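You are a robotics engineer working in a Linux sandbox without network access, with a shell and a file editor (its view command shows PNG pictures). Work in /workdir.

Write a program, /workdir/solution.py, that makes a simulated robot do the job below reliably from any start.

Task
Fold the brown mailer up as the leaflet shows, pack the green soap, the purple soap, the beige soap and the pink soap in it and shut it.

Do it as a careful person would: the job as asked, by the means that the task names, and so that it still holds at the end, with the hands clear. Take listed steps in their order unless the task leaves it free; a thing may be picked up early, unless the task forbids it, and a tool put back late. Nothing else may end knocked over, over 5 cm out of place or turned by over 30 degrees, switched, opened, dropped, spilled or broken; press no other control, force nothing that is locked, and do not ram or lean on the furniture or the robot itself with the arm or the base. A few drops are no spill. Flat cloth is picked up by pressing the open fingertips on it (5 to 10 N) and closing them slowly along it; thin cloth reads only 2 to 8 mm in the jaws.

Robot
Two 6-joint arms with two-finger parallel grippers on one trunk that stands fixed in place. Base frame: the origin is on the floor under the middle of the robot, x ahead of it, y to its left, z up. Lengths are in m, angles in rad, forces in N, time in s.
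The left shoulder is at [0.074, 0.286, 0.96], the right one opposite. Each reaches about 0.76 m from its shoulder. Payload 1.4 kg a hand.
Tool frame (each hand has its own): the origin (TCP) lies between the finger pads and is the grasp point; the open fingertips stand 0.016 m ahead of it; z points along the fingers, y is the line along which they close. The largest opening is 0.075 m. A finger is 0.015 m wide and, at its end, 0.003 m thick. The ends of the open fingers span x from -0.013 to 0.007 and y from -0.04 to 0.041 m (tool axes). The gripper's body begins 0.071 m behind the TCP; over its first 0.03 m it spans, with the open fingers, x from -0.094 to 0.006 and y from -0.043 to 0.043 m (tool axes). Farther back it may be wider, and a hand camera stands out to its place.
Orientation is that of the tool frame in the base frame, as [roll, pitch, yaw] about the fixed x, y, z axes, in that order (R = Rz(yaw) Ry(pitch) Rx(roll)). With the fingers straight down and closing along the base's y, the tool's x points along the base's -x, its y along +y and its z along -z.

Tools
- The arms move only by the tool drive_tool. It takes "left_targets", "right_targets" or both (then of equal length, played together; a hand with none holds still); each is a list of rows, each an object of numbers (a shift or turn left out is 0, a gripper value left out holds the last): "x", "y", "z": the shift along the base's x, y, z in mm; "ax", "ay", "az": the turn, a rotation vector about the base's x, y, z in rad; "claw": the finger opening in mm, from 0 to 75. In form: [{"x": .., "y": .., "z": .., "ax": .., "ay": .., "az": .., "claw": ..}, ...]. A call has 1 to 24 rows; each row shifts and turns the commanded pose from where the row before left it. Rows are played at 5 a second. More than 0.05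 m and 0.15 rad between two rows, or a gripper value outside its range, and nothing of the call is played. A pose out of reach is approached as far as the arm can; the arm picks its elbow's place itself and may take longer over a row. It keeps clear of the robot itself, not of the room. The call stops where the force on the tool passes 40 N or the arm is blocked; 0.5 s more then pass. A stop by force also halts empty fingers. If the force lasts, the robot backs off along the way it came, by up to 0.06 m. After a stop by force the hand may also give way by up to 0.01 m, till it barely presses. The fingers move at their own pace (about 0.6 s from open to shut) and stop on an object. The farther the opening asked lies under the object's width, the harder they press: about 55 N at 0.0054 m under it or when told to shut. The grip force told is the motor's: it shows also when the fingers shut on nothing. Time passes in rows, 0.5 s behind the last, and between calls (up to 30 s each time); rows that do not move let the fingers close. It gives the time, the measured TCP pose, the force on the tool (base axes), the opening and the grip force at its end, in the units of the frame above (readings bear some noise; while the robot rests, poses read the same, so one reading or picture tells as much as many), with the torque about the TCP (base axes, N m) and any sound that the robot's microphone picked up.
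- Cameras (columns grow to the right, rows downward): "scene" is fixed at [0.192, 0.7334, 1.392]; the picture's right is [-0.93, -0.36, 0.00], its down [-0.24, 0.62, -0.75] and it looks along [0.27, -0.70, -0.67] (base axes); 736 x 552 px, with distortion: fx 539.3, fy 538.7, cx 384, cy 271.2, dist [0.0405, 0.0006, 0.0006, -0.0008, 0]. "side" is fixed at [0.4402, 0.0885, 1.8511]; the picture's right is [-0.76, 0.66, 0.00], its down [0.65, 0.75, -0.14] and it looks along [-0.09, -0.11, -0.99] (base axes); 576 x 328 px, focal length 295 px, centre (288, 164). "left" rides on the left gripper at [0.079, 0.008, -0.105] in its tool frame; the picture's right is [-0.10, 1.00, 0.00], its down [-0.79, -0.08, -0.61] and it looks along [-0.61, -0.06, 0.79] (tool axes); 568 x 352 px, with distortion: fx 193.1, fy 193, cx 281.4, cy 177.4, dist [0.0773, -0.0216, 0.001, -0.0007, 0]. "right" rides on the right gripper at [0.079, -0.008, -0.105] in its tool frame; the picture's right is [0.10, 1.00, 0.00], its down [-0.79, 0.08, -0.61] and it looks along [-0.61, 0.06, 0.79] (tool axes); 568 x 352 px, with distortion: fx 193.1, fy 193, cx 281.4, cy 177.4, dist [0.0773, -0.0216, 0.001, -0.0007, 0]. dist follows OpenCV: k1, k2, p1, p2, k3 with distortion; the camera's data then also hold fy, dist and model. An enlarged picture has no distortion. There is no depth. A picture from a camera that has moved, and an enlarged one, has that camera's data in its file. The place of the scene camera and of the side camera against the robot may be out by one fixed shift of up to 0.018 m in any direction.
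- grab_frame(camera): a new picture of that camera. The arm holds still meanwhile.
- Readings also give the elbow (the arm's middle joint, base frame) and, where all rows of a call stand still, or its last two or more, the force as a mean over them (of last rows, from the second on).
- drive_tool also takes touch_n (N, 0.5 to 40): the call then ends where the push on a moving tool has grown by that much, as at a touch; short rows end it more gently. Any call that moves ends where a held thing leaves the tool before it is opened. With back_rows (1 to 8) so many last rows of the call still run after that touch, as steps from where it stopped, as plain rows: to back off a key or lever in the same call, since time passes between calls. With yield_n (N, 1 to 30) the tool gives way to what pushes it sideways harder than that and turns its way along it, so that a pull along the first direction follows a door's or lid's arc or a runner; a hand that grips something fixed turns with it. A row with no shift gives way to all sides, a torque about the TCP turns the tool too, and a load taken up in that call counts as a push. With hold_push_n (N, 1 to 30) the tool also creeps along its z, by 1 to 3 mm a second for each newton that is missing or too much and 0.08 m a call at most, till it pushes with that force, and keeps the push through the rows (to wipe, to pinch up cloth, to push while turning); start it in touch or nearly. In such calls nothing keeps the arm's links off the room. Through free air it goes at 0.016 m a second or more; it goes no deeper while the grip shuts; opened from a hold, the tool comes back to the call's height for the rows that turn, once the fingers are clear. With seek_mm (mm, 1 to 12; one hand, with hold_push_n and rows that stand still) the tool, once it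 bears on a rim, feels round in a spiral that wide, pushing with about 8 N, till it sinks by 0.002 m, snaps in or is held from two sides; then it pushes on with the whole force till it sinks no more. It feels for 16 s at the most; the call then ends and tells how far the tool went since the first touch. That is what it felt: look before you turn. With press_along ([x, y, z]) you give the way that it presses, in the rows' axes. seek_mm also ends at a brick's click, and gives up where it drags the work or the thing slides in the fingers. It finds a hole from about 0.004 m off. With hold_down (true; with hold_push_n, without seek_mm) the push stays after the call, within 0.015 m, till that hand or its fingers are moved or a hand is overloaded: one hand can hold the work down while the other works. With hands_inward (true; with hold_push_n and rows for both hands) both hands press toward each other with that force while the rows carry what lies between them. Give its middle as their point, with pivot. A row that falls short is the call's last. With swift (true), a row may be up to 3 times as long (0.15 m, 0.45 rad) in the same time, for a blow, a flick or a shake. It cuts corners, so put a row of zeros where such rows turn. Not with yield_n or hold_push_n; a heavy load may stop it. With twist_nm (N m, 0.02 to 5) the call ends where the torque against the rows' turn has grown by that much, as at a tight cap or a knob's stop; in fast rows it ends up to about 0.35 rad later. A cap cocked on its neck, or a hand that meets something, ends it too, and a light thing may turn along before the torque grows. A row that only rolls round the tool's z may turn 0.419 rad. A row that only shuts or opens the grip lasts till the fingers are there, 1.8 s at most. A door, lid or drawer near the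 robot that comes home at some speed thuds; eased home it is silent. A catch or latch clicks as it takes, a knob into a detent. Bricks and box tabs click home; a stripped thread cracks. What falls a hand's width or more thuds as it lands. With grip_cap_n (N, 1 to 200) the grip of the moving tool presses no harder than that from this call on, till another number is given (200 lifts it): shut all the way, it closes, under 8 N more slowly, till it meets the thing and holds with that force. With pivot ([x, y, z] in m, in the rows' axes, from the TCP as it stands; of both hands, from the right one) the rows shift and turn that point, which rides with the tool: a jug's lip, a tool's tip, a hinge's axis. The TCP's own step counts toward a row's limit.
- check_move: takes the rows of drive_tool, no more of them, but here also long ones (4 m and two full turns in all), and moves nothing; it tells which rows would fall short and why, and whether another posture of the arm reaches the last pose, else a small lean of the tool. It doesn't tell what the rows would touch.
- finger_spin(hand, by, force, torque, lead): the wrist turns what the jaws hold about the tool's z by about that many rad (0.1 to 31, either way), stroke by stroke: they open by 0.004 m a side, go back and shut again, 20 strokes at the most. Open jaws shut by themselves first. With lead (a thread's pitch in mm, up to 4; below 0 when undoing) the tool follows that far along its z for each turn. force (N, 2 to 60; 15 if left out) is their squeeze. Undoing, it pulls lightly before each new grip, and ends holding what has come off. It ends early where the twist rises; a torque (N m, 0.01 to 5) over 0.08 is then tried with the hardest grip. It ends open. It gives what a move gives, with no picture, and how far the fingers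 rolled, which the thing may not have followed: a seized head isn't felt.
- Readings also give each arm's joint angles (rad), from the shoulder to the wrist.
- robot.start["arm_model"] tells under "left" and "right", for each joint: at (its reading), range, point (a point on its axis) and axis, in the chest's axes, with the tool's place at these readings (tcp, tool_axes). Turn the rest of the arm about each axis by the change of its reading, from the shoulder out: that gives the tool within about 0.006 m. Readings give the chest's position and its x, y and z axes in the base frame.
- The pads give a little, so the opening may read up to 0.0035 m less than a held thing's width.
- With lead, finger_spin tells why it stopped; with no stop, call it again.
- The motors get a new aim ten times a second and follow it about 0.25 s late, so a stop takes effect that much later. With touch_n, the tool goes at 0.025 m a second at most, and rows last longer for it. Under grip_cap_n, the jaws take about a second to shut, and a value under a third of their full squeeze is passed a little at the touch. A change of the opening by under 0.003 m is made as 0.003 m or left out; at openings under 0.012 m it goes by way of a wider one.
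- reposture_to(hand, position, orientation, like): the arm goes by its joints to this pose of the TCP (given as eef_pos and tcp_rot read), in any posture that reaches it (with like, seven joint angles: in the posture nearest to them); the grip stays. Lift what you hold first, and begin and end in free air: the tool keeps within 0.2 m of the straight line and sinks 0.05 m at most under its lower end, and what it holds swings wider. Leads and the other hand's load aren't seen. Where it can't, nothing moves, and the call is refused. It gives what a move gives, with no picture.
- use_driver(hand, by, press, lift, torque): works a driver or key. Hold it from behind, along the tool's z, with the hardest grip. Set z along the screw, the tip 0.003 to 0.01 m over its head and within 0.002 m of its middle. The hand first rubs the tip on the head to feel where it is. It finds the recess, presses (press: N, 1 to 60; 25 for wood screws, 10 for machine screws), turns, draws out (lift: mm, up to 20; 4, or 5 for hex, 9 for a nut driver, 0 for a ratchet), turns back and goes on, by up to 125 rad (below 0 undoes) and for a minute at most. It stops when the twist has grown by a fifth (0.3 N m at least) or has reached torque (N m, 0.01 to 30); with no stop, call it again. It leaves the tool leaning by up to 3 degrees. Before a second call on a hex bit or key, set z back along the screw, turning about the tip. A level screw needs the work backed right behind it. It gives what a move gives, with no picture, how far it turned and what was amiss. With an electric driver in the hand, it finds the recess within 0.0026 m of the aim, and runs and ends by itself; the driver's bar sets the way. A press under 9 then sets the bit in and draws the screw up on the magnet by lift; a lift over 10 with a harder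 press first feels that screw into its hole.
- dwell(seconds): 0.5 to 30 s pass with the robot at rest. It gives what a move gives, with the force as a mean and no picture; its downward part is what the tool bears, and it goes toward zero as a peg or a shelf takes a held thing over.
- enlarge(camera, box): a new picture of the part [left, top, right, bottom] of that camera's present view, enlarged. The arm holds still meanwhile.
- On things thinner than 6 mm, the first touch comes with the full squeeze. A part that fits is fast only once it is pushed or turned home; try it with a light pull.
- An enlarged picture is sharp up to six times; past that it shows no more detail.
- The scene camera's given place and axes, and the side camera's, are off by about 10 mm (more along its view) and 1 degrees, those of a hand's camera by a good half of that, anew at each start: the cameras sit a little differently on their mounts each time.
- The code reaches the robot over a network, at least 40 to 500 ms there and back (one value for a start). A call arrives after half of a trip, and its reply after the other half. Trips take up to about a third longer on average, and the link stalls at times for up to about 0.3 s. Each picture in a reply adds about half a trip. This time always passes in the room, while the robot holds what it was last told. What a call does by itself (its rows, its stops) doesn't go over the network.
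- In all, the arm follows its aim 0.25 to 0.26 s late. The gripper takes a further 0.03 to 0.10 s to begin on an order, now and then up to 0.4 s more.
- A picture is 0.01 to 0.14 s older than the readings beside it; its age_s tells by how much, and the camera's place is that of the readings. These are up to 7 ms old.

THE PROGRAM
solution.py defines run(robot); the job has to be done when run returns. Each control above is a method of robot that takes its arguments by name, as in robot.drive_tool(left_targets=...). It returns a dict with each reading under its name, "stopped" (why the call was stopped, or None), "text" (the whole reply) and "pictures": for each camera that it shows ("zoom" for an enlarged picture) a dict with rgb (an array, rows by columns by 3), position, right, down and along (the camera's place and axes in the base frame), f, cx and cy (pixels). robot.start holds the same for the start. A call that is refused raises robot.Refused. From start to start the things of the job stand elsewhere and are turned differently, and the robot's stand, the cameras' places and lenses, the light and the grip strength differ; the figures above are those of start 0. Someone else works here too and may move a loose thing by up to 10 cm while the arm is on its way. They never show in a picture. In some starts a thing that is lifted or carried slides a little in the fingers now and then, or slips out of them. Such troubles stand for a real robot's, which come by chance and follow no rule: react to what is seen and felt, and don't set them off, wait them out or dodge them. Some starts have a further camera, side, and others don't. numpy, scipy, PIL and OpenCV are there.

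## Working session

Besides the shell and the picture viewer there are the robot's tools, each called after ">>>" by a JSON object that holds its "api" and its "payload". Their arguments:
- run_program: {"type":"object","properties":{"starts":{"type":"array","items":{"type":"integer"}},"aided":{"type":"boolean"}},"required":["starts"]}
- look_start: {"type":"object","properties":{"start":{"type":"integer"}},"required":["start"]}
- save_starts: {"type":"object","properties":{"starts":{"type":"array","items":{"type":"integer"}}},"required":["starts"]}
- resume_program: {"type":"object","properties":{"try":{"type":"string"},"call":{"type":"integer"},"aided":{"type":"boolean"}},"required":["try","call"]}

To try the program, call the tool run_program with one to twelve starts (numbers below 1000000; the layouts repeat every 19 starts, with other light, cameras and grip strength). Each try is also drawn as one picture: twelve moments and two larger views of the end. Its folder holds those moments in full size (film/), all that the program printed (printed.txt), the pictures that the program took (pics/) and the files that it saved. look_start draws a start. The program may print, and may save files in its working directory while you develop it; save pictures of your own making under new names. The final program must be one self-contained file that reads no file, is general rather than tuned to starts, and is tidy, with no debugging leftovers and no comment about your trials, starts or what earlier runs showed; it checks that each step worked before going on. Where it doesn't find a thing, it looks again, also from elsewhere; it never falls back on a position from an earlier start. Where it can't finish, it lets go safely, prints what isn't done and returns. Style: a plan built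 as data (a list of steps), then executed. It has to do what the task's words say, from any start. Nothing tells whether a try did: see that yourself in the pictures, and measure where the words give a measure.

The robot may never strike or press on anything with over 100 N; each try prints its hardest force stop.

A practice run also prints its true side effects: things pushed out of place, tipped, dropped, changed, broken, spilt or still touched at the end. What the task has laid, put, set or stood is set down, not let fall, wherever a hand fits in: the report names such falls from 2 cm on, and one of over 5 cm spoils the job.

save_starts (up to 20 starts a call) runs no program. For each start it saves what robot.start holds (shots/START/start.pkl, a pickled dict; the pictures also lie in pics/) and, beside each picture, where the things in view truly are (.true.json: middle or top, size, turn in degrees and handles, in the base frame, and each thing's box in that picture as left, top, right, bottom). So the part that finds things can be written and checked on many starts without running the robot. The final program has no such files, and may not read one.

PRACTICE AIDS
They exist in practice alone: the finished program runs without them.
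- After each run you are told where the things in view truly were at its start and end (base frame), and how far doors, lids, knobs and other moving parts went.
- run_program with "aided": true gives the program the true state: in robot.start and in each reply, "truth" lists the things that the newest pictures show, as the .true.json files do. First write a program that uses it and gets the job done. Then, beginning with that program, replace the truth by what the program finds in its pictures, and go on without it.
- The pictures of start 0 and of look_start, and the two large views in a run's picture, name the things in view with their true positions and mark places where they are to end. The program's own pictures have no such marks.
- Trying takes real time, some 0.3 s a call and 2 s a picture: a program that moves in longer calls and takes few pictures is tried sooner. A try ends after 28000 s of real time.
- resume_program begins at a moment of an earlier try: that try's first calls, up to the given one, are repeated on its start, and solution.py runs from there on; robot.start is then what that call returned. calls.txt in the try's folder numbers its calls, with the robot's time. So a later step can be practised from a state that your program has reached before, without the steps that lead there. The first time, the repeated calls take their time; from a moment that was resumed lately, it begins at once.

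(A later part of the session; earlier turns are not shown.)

```bash
cd /workdir; wc -l dev/*.py; cat dev/skills.py
```

```text
   206 dev/arm.py
   296 dev/bench.py
   109 dev/blank.py
   143 dev/body.py
    13 dev/build.py
    59 dev/cam.py
   109 dev/debug.py
     3 dev/dry.py
    65 dev/e0.py
    46 dev/e1.py
    39 dev/e2.py
    32 dev/e3.py
    24 dev/e4.py
     9 dev/ed.py
    85 dev/fake.py
   166 dev/kin.py
    16 dev/lib.py
    24 dev/maps.py
    11 dev/mont.py
    12 dev/moved.py
   170 dev/pack.py
     6 dev/pics.py
   135 dev/place.py
    83 dev/plan.py
    10 dev/plot.py
    21 dev/redo.py
    40 dev/show.py
   427 dev/skills.py
   116 dev/table.py
   265 dev/track.py
  2740 total


# ---------------------------------------------------------------- folding

SET_SHARE, SET_START = 0.57, 10 * DEG
CREASE_STIFFNESS = BLANK.hinged * [1.0 if "wing" in name else 1.6 for name in BLANK.names]


def set_by(rest, angle):
    """Where creases come to rest once they have been bent to the angle."""
    return np.maximum(rest, SET_SHARE * (angle - SET_START))


def moments(rest, folds):
    return CREASE_STIFFNESS * (folds - set_by(rest, folds))


class Spot:
    """A place on a panel's rim (mm, in the flat drawing), to be pushed from behind at a depth from the rim."""

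    def __init__(self, x, y, depth=11):
        self.point, self.depth = np.array([x, y, 0]) * MM, depth * MM
        nearest = np.argmin(norm(BLANK.points - self.point) + BLANK.at_root)
        self.panel, self.out = BLANK.owner[nearest], BLANK.normals[nearest]
        outward = BLANK.outward[self.panel]
        self.length = (self.point - BLANK.crease[self.panel]) @ outward
        self.root = frame(axes(EZ, np.cross(EZ, outward)), self.point - self.length * outward)

    def rim(self, frames):
        """The spot's place, the way out of the panel there, and the way in which it is pushed."""
        T = frames[self.panel]
        return apply(T, self.point), T[:3, :3] @ self.out, T[:3, 2]

    def lever(self, frames, crease):
        """How the spot moves with a crease that carries it."""
        hinges, ways = BLANK.hinges(frames)
        edge, out, _ = self.rim(frames)
        return np.cross(ways[crease], edge - 0.7 * self.depth * out - hinges[crease])

    def touched(self, frames, turns):
        """Tool poses in which the shut fingers reach past the rim and touch the panel, how squarely they bear,
        and how much they do so with their side instead of their end."""
        edge, out, normal = self.rim(frames)
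        along, ahead = np.cross(out, normal), turns[..., 2]
        flat = unit(ahead - (ahead @ along)[..., None] * along)
        on_face = (flat @ normal > 0)[..., None]
        side, depth = np.where(on_face, normal, np.cross(flat, along)), min(self.depth, max(11 * MM, (edge[2] - TABLE) / 2))
        pose = touching(turns, edge - normal * HALF_CARD + depth * np.where(on_face, -out, flat), side, depth)
        sunk = np.maximum(TABLE - apply(pose, TIP_MIDDLE)[..., 2] + finger_reach(turns, -EZ, depth), 0)
        return shifted(pose, sunk[..., None] * EZ), side @ normal, finger_reach(turns, normal, 1) - finger_reach(turns, normal, 0)


class Grip:
    """Where the fingertips lie on a panel that is held by its faces (mm, in the flat drawing), and how they point."""

    def __init__(self, x, y, inward, lean):
        self.tips, self.inward, self.lean = np.array([x, y, 0]) * MM, unit([*inward, 0]), lean
        self.panel = BLANK.panel_at(self.tips)
        self.creases = np.nonzero(BLANK.carries[:, self.panel])[0]


RIMS = {"front wall": [Spot(x, -108.3, 19) for x in (25, -25, 56, -56)], "right back ear": [Spot(136, 77)], "left back ear": [Spot(-136, 77)]}
FRONT_GRIPS = [Grip(x, -85, (0, 1), 54) for x in (30, -30, 55, -55)]
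EAR_GRIPS = {side: [Grip(s * x, y, (-s, -0.8), 33) for x, y in ((112, 85), (112, 89), (108, 90))] for side, s in SIDES.items()}
BOTH_EARS = EAR_GRIPS["left"] + EAR_GRIPS["right"]
BASE_PRESSES = [(0, 10), (-40, 10), (40, 10), (-40, 25), (40, 25)]
FLAP_GRIPS = [Grip(x, 238, (0, -1), 60) for x in (0, 40, -40)]
SIDE_PARTS = {side: [BLANK.index[f"{side} {name}"] for name in ("outer wall", "wall top", "inner wall", "front ear", "back ear")]
              for side in SIDES}
ROLLED = np.array([89.5, 83.5, 96.2, 89.5, 89.5]) * DEG
LOWEST_RIM, LIFTED_RIM, LIFT, PRIED = 13 * MM, 24 * MM, 42 * MM, 14.6
SKID, SKID_WAY = np.array([-5, 0, 16]) * MM, unit([-0.92, 0, -1])
SKID_TURNS = np.array([rot(EZ * way) @ rot(EX * 47 * DEG) @ axes(-EZ, EY) for way in np.arange(-48, 49, 8) * DEG])

# The inner finger's x and z and the opening (mm), and the push outward and upward (N).
ROLL = np.array([(87, 88, 60, -2, 0), (68, 84, 60, -3, -1), (55, 72, 60, -3, -3), (50, 55, 60, -3, -5), (51, 44, 54, -3, -5),
                 (55, 35, 38, -3, -4), (60, 28, 29, -3, -5), (67, 20, 22, -2, -10), (80, 17, 8, 0, 0)])
# The lid's and the flap's angle (degrees), then the lower finger's y and z (mm); the opening (mm), and the push along y and z (N).
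TUCK = np.array([(0, 0, 35, 0, 0), (50, 90, 35, 1.5, -1), (52, 112, 35, 2.5, -1), (60, 112, 35, 2.5, -1), (70, 109, 35, 2.5, -1.5)])
SHUT = np.array([(-64, 52, 44, 1, -1.5), (-67, 36, 50, 0, -2), (-67, 18, 50, 0, -8)])


class Folder(Bench):
    """The jobs by which the hands work the card."""

    def angle(self, name):
        return self.tracker.folds[BLANK.index[name]] / DEG

    def folded(self, angles):
        """The present folds, with the base down and these creases at other angles (degrees)."""
        folds = np.r_[0, self.tracker.folds[1:]]
        for name, angle in angles.items():
            folds[BLANK.index[name]] = angle * DEG
        return folds

    def expect(self, folds, creases, slid=3 * MM):
        """These creases were worked, and should now stand as in folds."""
        self.tracker.doubt(slid, np.nonzero(self.tracker.folds > 10 * DEG)[0], DEG)
        self.tracker.doubt(0, creases)
        self.tracker.folds[:] = np.where(self.tracker.locked, self.tracker.folds, folds)

    def land(self, arm):
        """Bear lightly on what lies under the fingertips; gives how much higher it lies than was thought."""
        self.move(arm, arm.aim, -6 * EZ)
        return min(max(arm.miss()[2], -3 * MM), 4 * MM)

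    def pinching(self, spot, tilt):
        """One finger stands on the spot's rim, the other one behind its crease, and the hand leans back about that one."""
        rest, heel = self.tracker.folds[spot.panel], 67 * MM - spot.length
        foot, tilts = np.array([0, heel, HALF_CARD]), np.r_[-2, np.linspace(-2, tilt, 5)] * DEG
        across = np.arcsin(np.sin(rest) + heel / spot.length * np.sin(tilts))
        widths = heel * np.cos(tilts) + spot.length * np.cos(across) + np.where(np.arange(6), -MM, 7 * MM)

        def course(turns):
            poses = [about(foot + 2 * MM * EY, -EX, tilt) @ touching(turns, foot - EY * width / 2, -EZ) for tilt, width in zip(tilts, widths)]
            above = shifted(poses[0], EZ * (0.015 + spot.length * np.sin(rest)))
            return self.tracker.box() @ spot.root @ np.array([above, *poses]), tilt / 6 - 4 * turns[..., 2, 2] - 10
        scene = without(self.mailer_cloud()[BLANK.skin_owner != spot.panel], apply(self.tracker.box() @ spot.root, foot), 0.07)
        return Stroke(course, straddling(EY, -EZ, 35), [scene] * 7, [widths[0], *widths], (tilts + across)[-1], 20)

    def pinch(self, name):
        """Pry a flat panel up so far that a finger fits under it."""
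        def perform(work):
            self.arrive(work)
            arm, poses, widths = work.arm, work.poses(), work.stroke.openings
            self.move(arm, poses[1], pace=0.008)
            poses = shifted(poses, self.land(arm) * EZ)
            self.move(arm, poses[2], -9 * EZ, claws=widths[2] - 5 * MM, grip_cap_n=9)
            self.set_claw(arm, arm.claw)
            self.move(arm, poses[2], -20 * EZ)
            self.set_claw(arm, widths[2] - 14 * MM, grip_cap_n=6)
            self.move(arm, poses[2:], -20 * EZ)
            self.probe(arm, 'up')
            self.move(arm, poses[-2:1:-1], -7 * EZ, claws=widths[0])
            self.leave(arm, poses[0])
            self.expect(set_by(self.tracker.folds, self.folded({name: work.stroke.about / DEG})), [BLANK.index[name]], 5 * MM)
        if self.angle(name) < PRIED:
            return Job([self.pinching(spot, tilt) for spot in RIMS[name] for tilt in (34, 40)], perform, [BLANK.index[name]])

    def gripped(self, grip, states, turns):
        local = frame(turns, grip.tips - turns @ TIP)
        return [self.tracker.frames(folds)[grip.panel] @ local for folds in states]

    def gripping(self, grip, states, press, merit=0):
        """The stroke that takes a panel by its faces and follows it through these folds."""
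        def course(turns):
            poses = self.gripped(grip, states, turns)
            return [backed(poses[0], GRIP_LEAVE), *poses], merit + turns[..., 2] @ grip.inward
        scenes = [self.mailer_cloud(), *(self.mailer_cloud(folds)[BLANK.skin_owner != grip.panel] for folds in states)]
        openings = [GRIP_OPENING] * 2 + [4 * MM] * (len(states) - 1)
        turns = straddling(EZ, grip.inward, grip.lean, 3)
        return Stroke(course, turns, scenes, openings, (grip, states[-1]), press, len(states) * (len(states) > 1))

    def grip(self, grips, press=HOLDING_PUSH):
        """Hold the mailer down by a panel's faces."""
        states = [self.tracker.folds.copy()] + [self.folded({})] * bool(self.tracker.folds[BASE])

        def perform(work):
            self.grasp(work)
            self.move(work.arm, work.poses()[len(states)], -press * EZ)
            self.tracker.pin([BASE], 0)
        return Job([self.gripping(grip, states, press) for grip in grips], perform, grips[0].creases)

    def twist(self, grips, name, angles, press, keep=False):
        """Bend a crease to the greatest of the angles that can be had, by a grip on a panel that it carries."""
        def lead(work, start, end, presses):
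            poses = self.gripped(work.stroke.about[0], np.linspace(start, end, 2 * len(presses) + 1), work.turn)
            for k, press in enumerate(presses):
                self.strive(work.arm, poses[2 * k + 1:2 * k + 3], -press * EZ)
            return poses[-1]

        def perform(work):
            self.grasp(work)
            (grip, bent), before = work.stroke.about, self.folded({})
            bent = self.folded({name: bent[BLANK.index[name]] / DEG})
            left = bent if keep else set_by(before, bent)
            self.expect(left, grip.creases, 5 * MM)
            self.strive(work.arm, lead(work, before, bent, press * np.array([0.5, 0.8, 1, 1, 1])), -press * EZ)
            self.probe(work.arm, 'twisted')
            if not keep:
                self.call("dwell", seconds=6)
                lead(work, bent, left, press * np.array([0.8, 0.6, 0.3]))
        strokes = [self.gripping(grip, np.linspace(self.folded({}), self.folded({name: angle}), 3), press, (angle - max(angles)) / 12)
                   for angle in angles for grip in grips]
        return Job(strokes, perform, np.concatenate([grip.creases for grip in grips]))

    def pressing(self, x, y, press):
        """The stroke that stands the open fingertips on the flat card, to both sides of the place x, y (mm)."""
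        place = np.array([x * MM, y * MM, HALF_CARD])

        def course(turns):
            pose = self.tracker.box() @ touching(turns, place, -EZ)
            feet = np.abs(place) + np.abs(turns[..., 1]) * WATCH_OPENING / 2
            return [shifted(backed(pose, 0.012), 0.012 * EZ), pose], np.where((feet[..., 0] < 0.08) & (feet[..., 1] < 0.1), -turns[..., 2, 2], -9)
        turns = np.vstack([straddling(rot(EZ * way) @ EX, -EZ, 45, 15) for way in np.arange(0, 180, 15) * DEG])
        cloud = self.mailer_cloud()
        return Stroke(course, turns, [cloud[cloud[:, 2] > TABLE + 4 * MM]] * 2, [WATCH_OPENING] * 2, None, press)

    def press(self, places, press=HOLDING_PUSH):
        """Hold the flat card down with the fingertips."""
        def perform(work):
            self.arrive(work)
            self.move(work.arm, work.poses()[1], pace=0.008)
            self.move(work.arm, shifted(work.arm.aim, self.land(work.arm) * EZ), -press * EZ)
        return Job([self.pressing(x, y, press) for x, y in places], perform)

    def pushing(self, spot, states, merit=0):
        """The stroke that pushes a panel at the spot through these folds."""
        low = spot.rim(self.tracker.frames(states[0]))[0][2] < TABLE + 0.02

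        def course(turns):
            turns = self.tracker.box()[:3, :3] @ turns
            poses, square, sidelong = zip(*(spot.touched(self.tracker.frames(folds), turns) for folds in states))
            _, out, normal = spot.rim(self.tracker.frames(states[0]))
            back = 0.025 * unit(out * [1, 1, 0]) + 0.02 * EZ if low else -0.014 * normal - (0.008 + spot.depth / 2) * turns[..., 2]
            return [shifted(poses[0], back), *poses], merit + 2 - 3 * np.mean(sidelong, 0) - 9 * (np.min(square, 0) < 0.6)
        scenes = [without(self.mailer_cloud(folds), spot.rim(self.tracker.frames(folds))[0], spot.depth + 0.009) for folds in states]
        return Stroke(course, TURNS, scenes[:1] + scenes, [0] * (len(scenes) + 1), spot)

    def push(self, work, crease, states, rest):
        """Lead the pushing hand through these folds; tells whether it stayed on the panel."""
        spot = work.stroke.about
        for folds in states:
            frames = self.tracker.frames(folds)
            lever, normal = spot.lever(frames, crease), spot.rim(frames)[2]
            pose = spot.touched(frames, self.tracker.box()[:3, :3] @ work.turn)[0]
            if self.strive(work.arm, pose, normal * moments(rest, folds)[crease] / max(lever @ normal, 0.02), MOST_LEAD) @ normal > 15 * MM:
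                return False
        return True

    def set_against(self, work):
        """Bring the pushing fingers up to their spot, or under it while the holding hand lifts the mailer."""
        arm, holder, spot = work.arm, self.other(work.arm), work.stroke.about
        edge, out, normal = spot.rim(self.tracker.frames())
        if edge[2] > TABLE + 0.02:
            return self.move(arm, shifted(work.poses()[1], -4 * MM * normal), pace=0.008, settle=3, within=1.5 * MM)
        held, push, lying = holder.aim, holder.force, edge[2] < TABLE + LOWEST_RIM
        try:
            if lying:
                self.move(holder, [held, shifted(held, LIFT * EZ)], settle=1)
            self.move(arm, shifted(work.poses()[1], 0.018 * unit(out * [1, 1, 0]) + 4 * MM * EZ), pace=0.008, settle=2)
            self.move(arm, work.poses()[1], pace=0.008, settle=1)
        finally:
            if lying:
                self.move(holder, [held, held], [0 * EZ, push])

    def bend(self, name, spots, angle, hold, setting=0.5):
        """Push the named crease to the angle, at one of the spots, and let it spring back against the hand."""
        crease, before, frames = BLANK.index[name], self.tracker.folds.copy(), self.tracker.frames()
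        height = spots[0].rim(frames)[0][2] - TABLE
        start = self.folded({name: (before[crease] + (height < LOWEST_RIM) * (LIFTED_RIM - height) / norm(spots[0].lever(frames, crease))) / DEG})
        keys = np.linspace(start, self.folded({name: angle}), 2 + int((angle - start[crease] / DEG) / 30))

        def perform(work):
            self.arrive(work)
            self.set_against(work)
            self.probe(work.arm, f'set miss{work.arm.miss() / MM}')
            arm, spot, rest = work.arm, work.stroke.about, set_by(before, keys[-1])
            steps = 2 + int((keys[-1] - start)[crease] * norm(spot.lever(frames, crease)) / (6 * MM + 0.06 * spot.length))
            self.expect(rest, [crease])
            if self.push(work, crease, np.linspace(start, keys[-1], steps)[[*range(1, steps), -1]], before):
                self.probe(arm, f'bent holder{self.other(arm).gave() / MM}')
                self.call("dwell", seconds=setting)
                self.push(work, crease, np.linspace(keys[-1], rest, 5)[1:], rest)
                self.leave(arm, self.pushing(spot, [rest]).course(work.turn)[0][0])
        return Job([self.pushing(spot, keys, -0.2 * k) for k, spot in enumerate(spots)], perform, [crease], hold)

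    def rolling(self, side, y, folds):
        """The stroke that pushes a side wall up, rolls its inner wall over and squeezes the two together."""
        outer, bent = folds[SIDE_PARTS[side][0]], folds[SIDE_PARTS[side][1:3]].sum()
        rolled = np.arctan2(84 - ROLL[:, 0], ROLL[:, 1] - 55)
        opening = max(np.interp(bent, rolled, ROLL[:, 2]), 22)
        path = [(87 + 55 * np.cos(a) + max(33 * np.cos(a + bent), 53 * np.cos(a + bent)) + 6 * np.sin(a + bent),
                 55 * np.sin(a) + 33 * np.sin(a + bent) - 6 * np.cos(a + bent), opening, push, 0)
                for a, push in zip(np.linspace(outer, 85 * DEG, 3), (0, -1, -1.5))]
        above = (path[0][0] + 14 * np.sin(outer + bent), max(path[0][1] - 14 * np.cos(outer + bent), 70), opening, 0, 0)
        path = np.array([above, *path, *ROLL[:-1][rolled[:-1] > bent - 10 * DEG], ROLL[-1]])

        def course(turns):
            return [self.tracker.box() @ touching(turns, np.array([SIDES[side] * (x + opening / 2), y, z]) * MM, -EZ)
                    for x, z, opening in path[:, :3]], -turns[..., 2, 2]
        cloud, own = self.mailer_cloud(folds), np.isin(BLANK.skin_owner, SIDE_PARTS[side])
        return Stroke(course, straddling(EX, -EZ, 45), [cloud] + [cloud[~own]] * (len(path) - 1), list(path[:, 2] * MM), path[:, 3:])

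    def roll(self, side):
        """Roll a side wall in over its ears, while the other hand keeps the back wall up or the mailer down."""
        def perform(work):
            arm, parts = work.arm, SIDE_PARTS[side]
            if not stands:
                self.make_out([arm])
            self.arrive(work)
            poses, outward, rolled = work.poses(), self.tracker.box()[:3, 0] * SIDES[side], self.folded({})
            rolled[parts] = ROLLED
            self.expect(set_by(self.folded({}), rolled), parts)
            self.heard.clear()
            self.move(arm, poses[1:-1], work.stroke.about[1:-1] @ [outward, EZ], pace=0.008, claws=work.stroke.openings[1:-1], grip_cap_n=CARD_GRIP)
            self.probe(arm, 'roll')
            for lean in (6, 8, 10, 12):
                self.move(arm, shifted(poses[-1], self.other(arm).gave()), claws=3 * MM)
                self.set_claw(arm, 3 * MM)
                self.probe(arm, 'squeezed')
                if not 5 * MM < arm.opening < 10 * MM:
                    raise Trouble("the fingers don't have the rolled wall between them")
                self.move(arm, arm.pose(), lean * (outward - EZ))
                self.set_claw(arm, 12 * MM)
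                self.probe(arm, 'eased')
                self.clicks[side] += self.heard.count("click")
                self.heard.clear()
                if self.clicks[side] >= 2:
                    break
            self.move(arm, shifted(poses[-1], self.other(arm).gave() - 3 * MM * outward), claws=0.022)
            self.leave(arm, backed(arm.aim, 0.06))
            self.expect(rolled, parts)
        stands = self.angle("back wall") > 80
        hold = self.grip(FRONT_GRIPS) if stands else self.twist(EAR_GRIPS[OTHER[side]], "back wall", [92], 7, keep=True)
        return Job([self.rolling(side, y, self.folded({"back wall": 90})) for y in (-20, -5, 10)], perform, SIDE_PARTS[side] + [FRONT, BACK], hold)

    def skidding(self, spot, states, beyond):
        """The stroke that bears down on the spot with the sloping side of the shut fingers, which reach beyond it."""
        above = self.mailer_cloud()[:, 2].max() - spot.rim(self.tracker.frames(states[0]))[0][2] + 0.015

        def course(turns):
            merit, turns = 3 * turns[..., 1, 2], self.tracker.box()[:3, :3] @ turns
            poses = [frame(turns, spot.rim(self.tracker.frames(folds))[0] - turns @ (SKID + beyond * SKID_WAY)) for folds in states]
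            return [shifted(poses[0], above * EZ), *poses], merit
        scenes = [self.mailer_cloud(folds)[~BLANK.carries[LID, BLANK.skin_owner]] for folds in states]
        return Stroke(course, SKID_TURNS, [self.mailer_cloud(), *scenes], [0] * (len(states) + 1), press=10)

    def skid(self, name, spot, angle, beyond, presses, setting):
        """Fold the named crease by bearing down on the spot, so that the table takes the push."""
        keys = np.linspace(self.tracker.folds, self.folded({name: angle}), len(presses))

        def perform(work):
            self.arrive(work)
            arm, poses, rest = work.arm, work.poses(), set_by(keys[0], keys[-1])
            self.move(arm, shifted(poses[1], 3 * MM * EZ), pace=0.008, settle=2, within=1.5 * MM)
            self.move(arm, poses[1:], np.outer(presses, -EZ), pace=0.008, settle=2, within=2 * MM)
            self.call("dwell", seconds=setting)
            self.probe(arm, f'set miss{arm.miss() / MM}')
            back = self.skidding(spot, np.linspace(rest, keys[-1], 3), beyond).course(work.turn)[0]
            self.leave(arm, [back[2], back[1], shifted(back[1], 0.03 * EZ)])
            self.expect(rest, [LID, FLAP], 5 * MM)
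        return Job([self.skidding(spot, keys, beyond)], perform, [LID, FLAP])

    def back_up(self):
        """Stand the fingertips against the back wall, just under the lid's hinge."""
        def perform(work):
            self.arrive(work)
            self.move(work.arm, work.poses()[1], pace=0.006, settle=1)
        return Job([self.pushing(Spot(0, 108.3, 10), [self.tracker.folds])], perform)

    def tuck(self, _):
        """The lower of the parted fingers pushes the flap in behind the front wall, the upper one takes the lid down."""
        inward, across = unit([0, 1, -1]), unit([0, 1, 1])
        keys = [np.maximum(self.tracker.folds, self.folded({"lid": lid, "tuck flap": flap})) for lid, flap in TUCK[:, :2]]
        tips = [apply(BLANK.frames(np.eye(4), folds)[FLAP], (0, 0.249, -HALF_CARD)) for folds in keys]
        tips = [tips[0] - 0.02 * inward, *tips, *(SHUT[:, :2] * MM @ [EY, EZ])]
        rows = np.vstack([TUCK[:1], TUCK, SHUT])
        openings = rows[:, 2] * MM

        def course(turns):
            poses = [self.tracker.box() @ touching(turns, tip + across * opening / 2, inward) for tip, opening in zip(tips, openings)]
            return poses, 2 * turns[..., 2] @ inward

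        def perform(work):
            self.arrive(work)
            arm, holder = work.arm, self.other(work.arm)
            for pose, push, opening in list(zip(work.poses(), rows[:, 3:] @ self.tracker.box()[:3, 1:3].T, openings))[1:]:
                self.move(arm, shifted(pose, holder.gave()), push, pace=0.008, claws=opening)
                arm.aim = shifted(pose, holder.gave())
                self.settle(arm, 2 * (push[2] > -5), 2 * MM)
                self.probe(arm, f'miss{arm.miss() / MM} holder{holder.gave() / MM}')
            self.call("dwell", seconds=5)
            self.leave(arm, [arm.aim, shifted(arm.aim, 0.06 * EZ)])
            self.expect(self.folded({"lid": 90, "tuck flap": 89}), [LID, FLAP], 5 * MM)
        stroke = Stroke(course, straddling(across, inward, 35), [self.mailer_cloud()] + [NOTHING] * (len(tips) - 1), list(openings))
        return Job([stroke], perform, [LID, FLAP], self.back_up())

    def front_wall(self, name):
        if self.angle(name) >= PRIED:
            return self.bend(name, RIMS[name], 148, self.press(BASE_PRESSES, 16), 8)

    def back_ear(self, name):
        if self.angle(name) >= PRIED:
            return self.bend(name, RIMS[name], 142, self.press([(x, y) for x in (0, -40 * SIDES[name.split()[0]]) for y in (80, 40)]))

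    def back_wall(self, name):
        """With one hand the wall is bent so far that the lid won't outweigh the base."""
        return self.twist(BOTH_EARS, name, (83, 92) if self.angle(name) > 12 else (74, 83, 92), 7)

    def held_back_wall(self, name):
        """While the other hand holds the base down, the wall can be bent in two goes."""
        def perform(work):
            first.perform(work)
            self.release(work.arm)
            again = self.twist(BOTH_EARS, name, (74, 83, 92), 5)
            if self.angle(name) < 38 and (work := self.best(work.arm, again.strokes, self.body(self.other(work.arm)))):
                again.perform(work)
        first = self.twist(BOTH_EARS, name, [angle for angle in (50, 62, 74, 83, 92) if angle > min(self.angle(name), 42) + 45], 5)
        return first._replace(perform=perform, hold=self.grip(FRONT_GRIPS))

    def front_ear(self, name):
        return self.bend(name, [Spot(SIDES[name.split()[0]] * 124, -98)], 135, self.grip(FRONT_GRIPS))

    def outer_wall(self, name):
        return self.bend(name, [Spot(SIDES[name.split()[0]] * 195.3, y) for y in (-45, -10)], 88, self.grip(FRONT_GRIPS))

    def wing(self, name):
        return self.bend(name, [Spot(SIDES[name.split()[0]] * 120.7, y, 14) for y in (172, 180)], 145, self.grip(FLAP_GRIPS), 3)

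    def kink(self, name):
        return self.twist(FLAP_GRIPS, name, [50], 8)

    def flap(self, name):
        return self.skid(name, Spot(0, 264.6), 105, 16 * MM, (3, 5, 4, 3), 5)

    def lid(self, name):
        return self.skid(name, Spot(0, 217.6), 80, 30 * MM, (10, 5, 2, 2, 2), 15)

    def rolled(self, side):
        """Whether the side wall was heard to lock and is seen to stand; from then on it is taken as rigid."""
        outer, top, inner = self.tracker.folds[SIDE_PARTS[side][:3]] / DEG
        if self.clicks[side] >= 2 and outer > 80 and top + inner > 165:
            rigid = [BASE, FRONT, BACK, *SIDE_PARTS[side]]
            self.tracker.pin(rigid, np.r_[0, 89.5 * DEG, 90 * DEG, ROLLED])
            self.tracker.locked[rigid] = True
        return self.tracker.locked[SIDE_PARTS[side][0]]
```

```bash
cd /workdir; cat dev/plan.py dev/place.py
```

```text
# ---------------------------------------------------------------- the plan

SQUARE, ASKEW = np.array([0.41, 0.05, -90 * DEG]), np.array([0.42, 0.08, -35 * DEG])
PACKING = np.array([0.42, 0.08, -45 * DEG])


class Step(NamedTuple):
    what: str
    done: Callable      # these two take the packer
    act: Callable
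    tries: int = 5


def folding(name, least, station, *jobs, tries=5):
    """The step that works a crease till it rests at the angle least."""
    return Step(f"folding the {name}", lambda packer: packer.angle(name) >= least,
                lambda packer: packer.fold(station, *(functools.partial(job, packer, name) for job in jobs)), tries)


def raise_handle(packer):
    """The flat blank can only be dragged; a raised wall or ear lets the hands turn it, too."""
    jobs = [(job, name) for name in RIMS for job in (Packer.front_wall if "wall" in name else Packer.back_ear, Packer.pinch)]
    packer.fold(None, *(functools.partial(job, packer, name) for job, name in jobs))


def rolling(side):
    return Step(f"rolling the {side} wall in", lambda packer: packer.rolled(side),
                lambda packer: packer.fold(SQUARE, lambda: packer.roll(side)))


def packing(name):
    return Step(f"packing the {name}", lambda packer: name in packer.packed, lambda packer: packer.pack(PACKING, name), 8)


PLAN = [
    Step("finding the mailer", lambda packer: packer.tray is not None, Packer.explore, 2),
    Step("raising a panel to hold the blank by", Packer.handles, raise_handle, 12),
    folding("front wall", 79, SQUARE, Packer.front_wall, Packer.pinch, tries=8),
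    folding("right back ear", 66, SQUARE, Packer.back_ear, Packer.pinch, tries=8),
    folding("left back ear", 66, SQUARE, Packer.back_ear, Packer.pinch, tries=8),
    folding("back wall", 38, SQUARE, Packer.back_wall, Packer.held_back_wall),
    folding("right front ear", 62, SQUARE, Packer.front_ear),
    folding("left front ear", 62, SQUARE, Packer.front_ear),
    folding("right outer wall", 35, SQUARE, Packer.outer_wall),
    rolling("right"),
    folding("left outer wall", 35, SQUARE, Packer.outer_wall),
    rolling("left"),
    *map(packing, SOAP_TINTS),
    folding("right wing", 78, SQUARE, Packer.wing),
    folding("left wing", 78, SQUARE, Packer.wing),
    folding("tuck flap", 12, None, Packer.kink),
    folding("tuck flap", 52, ASKEW, Packer.flap),
    folding("lid", 38, ASKEW, Packer.lid),
    folding("lid", 85, ASKEW, Packer.tuck),
]


def carry_out(packer, step):
    """Try the step till it is seen to be done; after trouble, let go and look afresh."""
    shaken, packer.tried = False, {hand: [] for hand in HANDS}
    for _ in range(step.tries):
        try:
            if shaken:
                packer.recover()
            shaken = False
            if step.done(packer):
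                return True
            step.act(packer)
        except (Trouble, packer.robot.Refused) as trouble:
            print(f"{step.what}: {trouble}")
            shaken = True
    return not shaken and step.done(packer)


def run(robot):
    packer = Packer(robot)
    undone = list(PLAN)
    while undone and carry_out(packer, undone[0]):
        del undone[0]
    packer.retire()
    print("Not done: " + ", ".join(dict.fromkeys(step.what for step in undone)) if undone else "The mailer is packed and shut.")


# ---------------------------------------------------------------- where the work is done

OVERVIEWS = [((0.31, 0.2, 1.0), 5), ((0.36, 0.14, 1.03), 20), ((0.3, 0.33, 1.01), 8), ((0.4, 0.25, 1.0), 12)]
STRIDE = np.array([0.02, 0.02, 10 * DEG])
STRIDES = np.argwhere(np.ones((21, 35, 25))) - (10, 17, 12)
SLIDING_ROOM, FETCHING, TABLE_FRICTION = 18 * MM, 2.5, 0.35


class Worker(Folder):
    """Finds the things, and takes the mailer to where the hands can do each job."""

    def overview(self, place, tilt):
        for arm in self.arms.values():
            goal = frame(rot(-EY * tilt * DEG) @ axes(-EZ, -EX), np.multiply(place, [1, SIDE_OF[arm.hand], 1]))
            self.move(arm, goal, pace=0.03, claws=WATCH_OPENING)
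        return [self.sight(arm) for arm in self.arms.values()]

    def calibrate(self):
        """Find where each hand's camera sits, from how it sees the fingers."""
        self.restart()
        for arm in self.arms.values():
            for x, y, z in ((0.4, 0.24, 0.93), (0.34, 0.3, 0.9), (0.35, 0.15, 0.92)):
                self.move(arm, frame(axes(-EZ, -EX), (x, y * SIDE_OF[arm.hand], z)), pace=0.03)
                shots = []
                for opening in (0.075, 0.05, 0.025):
                    self.set_claw(arm, opening)
                    shots.append((self.shoot(arm), arm.opening))
                arm.mount, share = find_mount(MOUNTS[arm.hand], shots)
                if share > 0.6:
                    break
            else:
                raise Trouble(f"the {arm.hand} camera doesn't show its fingers")

    def explore(self):
        """Find the blank, the table's edge in front of it, the leaflet and the tray."""
        self.calibrate()
        for place, tilt in OVERVIEWS:
            near = self.overview(place, tilt)
            (_, *self.tracker.place[:]), k = max((find_blank(sight), k) for k, sight in enumerate(near))
            if self.tracker.update([near[k]]):
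                self.tracker.update([self.sight(self.watch_mailer(near[1 - k].arm, VIEWPOINTS[0]))])
                far = self.overview((0.47, 0.2, 0.98), 28)
                self.tray, self.edge = find_tray(near + far), self.mailer_cloud()[:, 0].min()
                if self.tray.any():
                    self.fixed = np.vstack([find_leaflet(far, self.edge), rim_of(self.tray) + 8 * MM * EZ])
                    return
        raise Trouble("the blank or the tray is nowhere to be seen")

    def room_at(self, places):
        """How far the mailer would be from other things, the trunk and the table's edge at these places."""
        motions = frame(rot(places[:, 2:] * EZ), places * [1, 1, 0] + (TABLE + MM) * EZ).astype(np.float32)
        rim = apply(inv(self.tracker.box()), self.mailer_cloud()[:len(BLANK.points):4])
        gaps = cKDTree(self.things).query(MAP[:, :, None] + np.outer(np.arange(9) * 0.02, EZ), distance_upper_bound=0.1)[0]
        room = apply(motions, BLANK.outline[0])[..., 0].min(1) - self.edge + SLIDING_ROOM
        for points in apply(motions, rim).swapaxes(0, 1):
            cells = np.clip(np.round((points - MAP[0, 0]) / (MAP_CELL, MAP_CELL, 0.02)), 0, np.array(gaps.shape) - 1).astype(int)
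            room = np.minimum.reduce([room, gaps[tuple(cells.T)], trunk_gap(points)])
        return room

    def handles(self):
        """The grips by which the mailer can be carried."""
        if self.angle("front wall") > 60:
            return FRONT_GRIPS
        return [grip for side in SIDES for grip in EAR_GRIPS[side] if self.angle(f"{side} back ear") > 60]

    def sites(self, station):
        """Ways along which the mailer can be slid, to ever less handy places; the empty way leaves it where it is."""
        cells = STRIDES if self.handles() else STRIDES[STRIDES[:, 2] == 0]
        room, strides = self.room_at(self.tracker.place + cells * STRIDE), norm(cells)
        cells = cells[room >= np.minimum(room[strides == 0] + MM * (strides - 2), SLIDING_ROOM)]
        places, here, tree = self.tracker.place + cells * STRIDE, norm(cells).argmin(), cKDTree(cells)
        far, came = dijkstra(tree.sparse_distance_matrix(tree, 1.8, output_type="coo_matrix"), indices=here, return_predecessors=True)
        cost = 0.2 * far + FETCHING * (far > 0) + (0 if station is None else norm((places - station) / STRIDE))
        for _ in range(40):
            way = [cost.argmin()]
            if cost[way[0]] == np.inf:
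                return
            cost[(norm(cells - cells[way[0]]) < 1.9) & ((far > 0) | (way[0] == here))] = np.inf
            while way[0] != here:
                way.insert(0, came[way[0]])
            yield places[way[1:]]

    def site_for(self, jobs, station):
        """The way to the handiest place at which one of the jobs can be done, and how it is done there."""
        here = self.tracker.place.copy()
        for places in self.sites(station):
            self.tracker.place[:] = [here, *places][-1]
            way = next(filter(None, map(self.plan, filter(None, (make() for make in jobs)))), None)
            self.tracker.place[:] = here
            if way:
                return places, way
        raise OutOfReach("the hands can't get at it")

    def carrying(self, hold, places):
        """A hold on the mailer that goes on to take it through these places."""
        motions = [on_table(*place) @ inv(self.tracker.box()) for place in places]

        def course(turns):
            poses, merit = hold.course(turns)
            return [*poses, *(motion @ poses[-1] for motion in motions)], merit
        return hold._replace(course=course, scenes=hold.scenes + [NOTHING] * len(places), openings=hold.openings + hold.openings[-1:] * len(places))

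    def carry(self, places):
        """Slide the mailer along the places, as far as one hand can take it."""
        def perform(work):
            hold.perform(work)
            arm, motions = work.arm, np.array([on_table(*place) for place in places[:count]]) @ inv(self.tracker.box())
            poses = np.array([arm.aim, *(motions @ arm.aim)])
            drags = TABLE_FRICTION * work.stroke.press * unit(np.diff(apply(poses, TIP), axis=0))
            self.move(arm, poses, arm.force + np.vstack([drags[:1], drags]), settle=3, within=4 * MM)
            self.probe(arm, f'carried miss{arm.miss() / MM}')
            self.tracker.place[:] = places[count - 1] + arm.miss() * [1, 1, 0]
            self.expect(self.tracker.folds, [], 6 * MM)
        for hold in filter(None, (self.handles() and self.grip(self.handles(), 3), self.press(BASE_PRESSES[:3], 9))):
            for count in range(len(places), 0, -1):
                if way := self.plan(Job([self.carrying(stroke, places[:count]) for stroke in hold.strokes], perform, hold.bends)):
                    return self.do(way)
        raise OutOfReach("no hand can move the mailer")

    def work(self, station, *jobs):
        """Do the first of the jobs that can be done, near the station; the mailer is slid there first."""
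        for carried in range(7):
            places, way = self.site_for(jobs, station if carried < 4 else None)
            if not len(places):
                return self.do(way)
            self.carry(places)
            self.survey()
        raise Trouble("the mailer doesn't come to where it is wanted")

    def fold(self, station, *jobs):
        """Do one of the jobs and see what came of it; a mailer that has tipped onto its lid is righted instead."""
        self.work(station, *([lambda: self.held_back_wall("back wall")] if self.tracker.folds[BASE] else jobs))
        self.survey()
```

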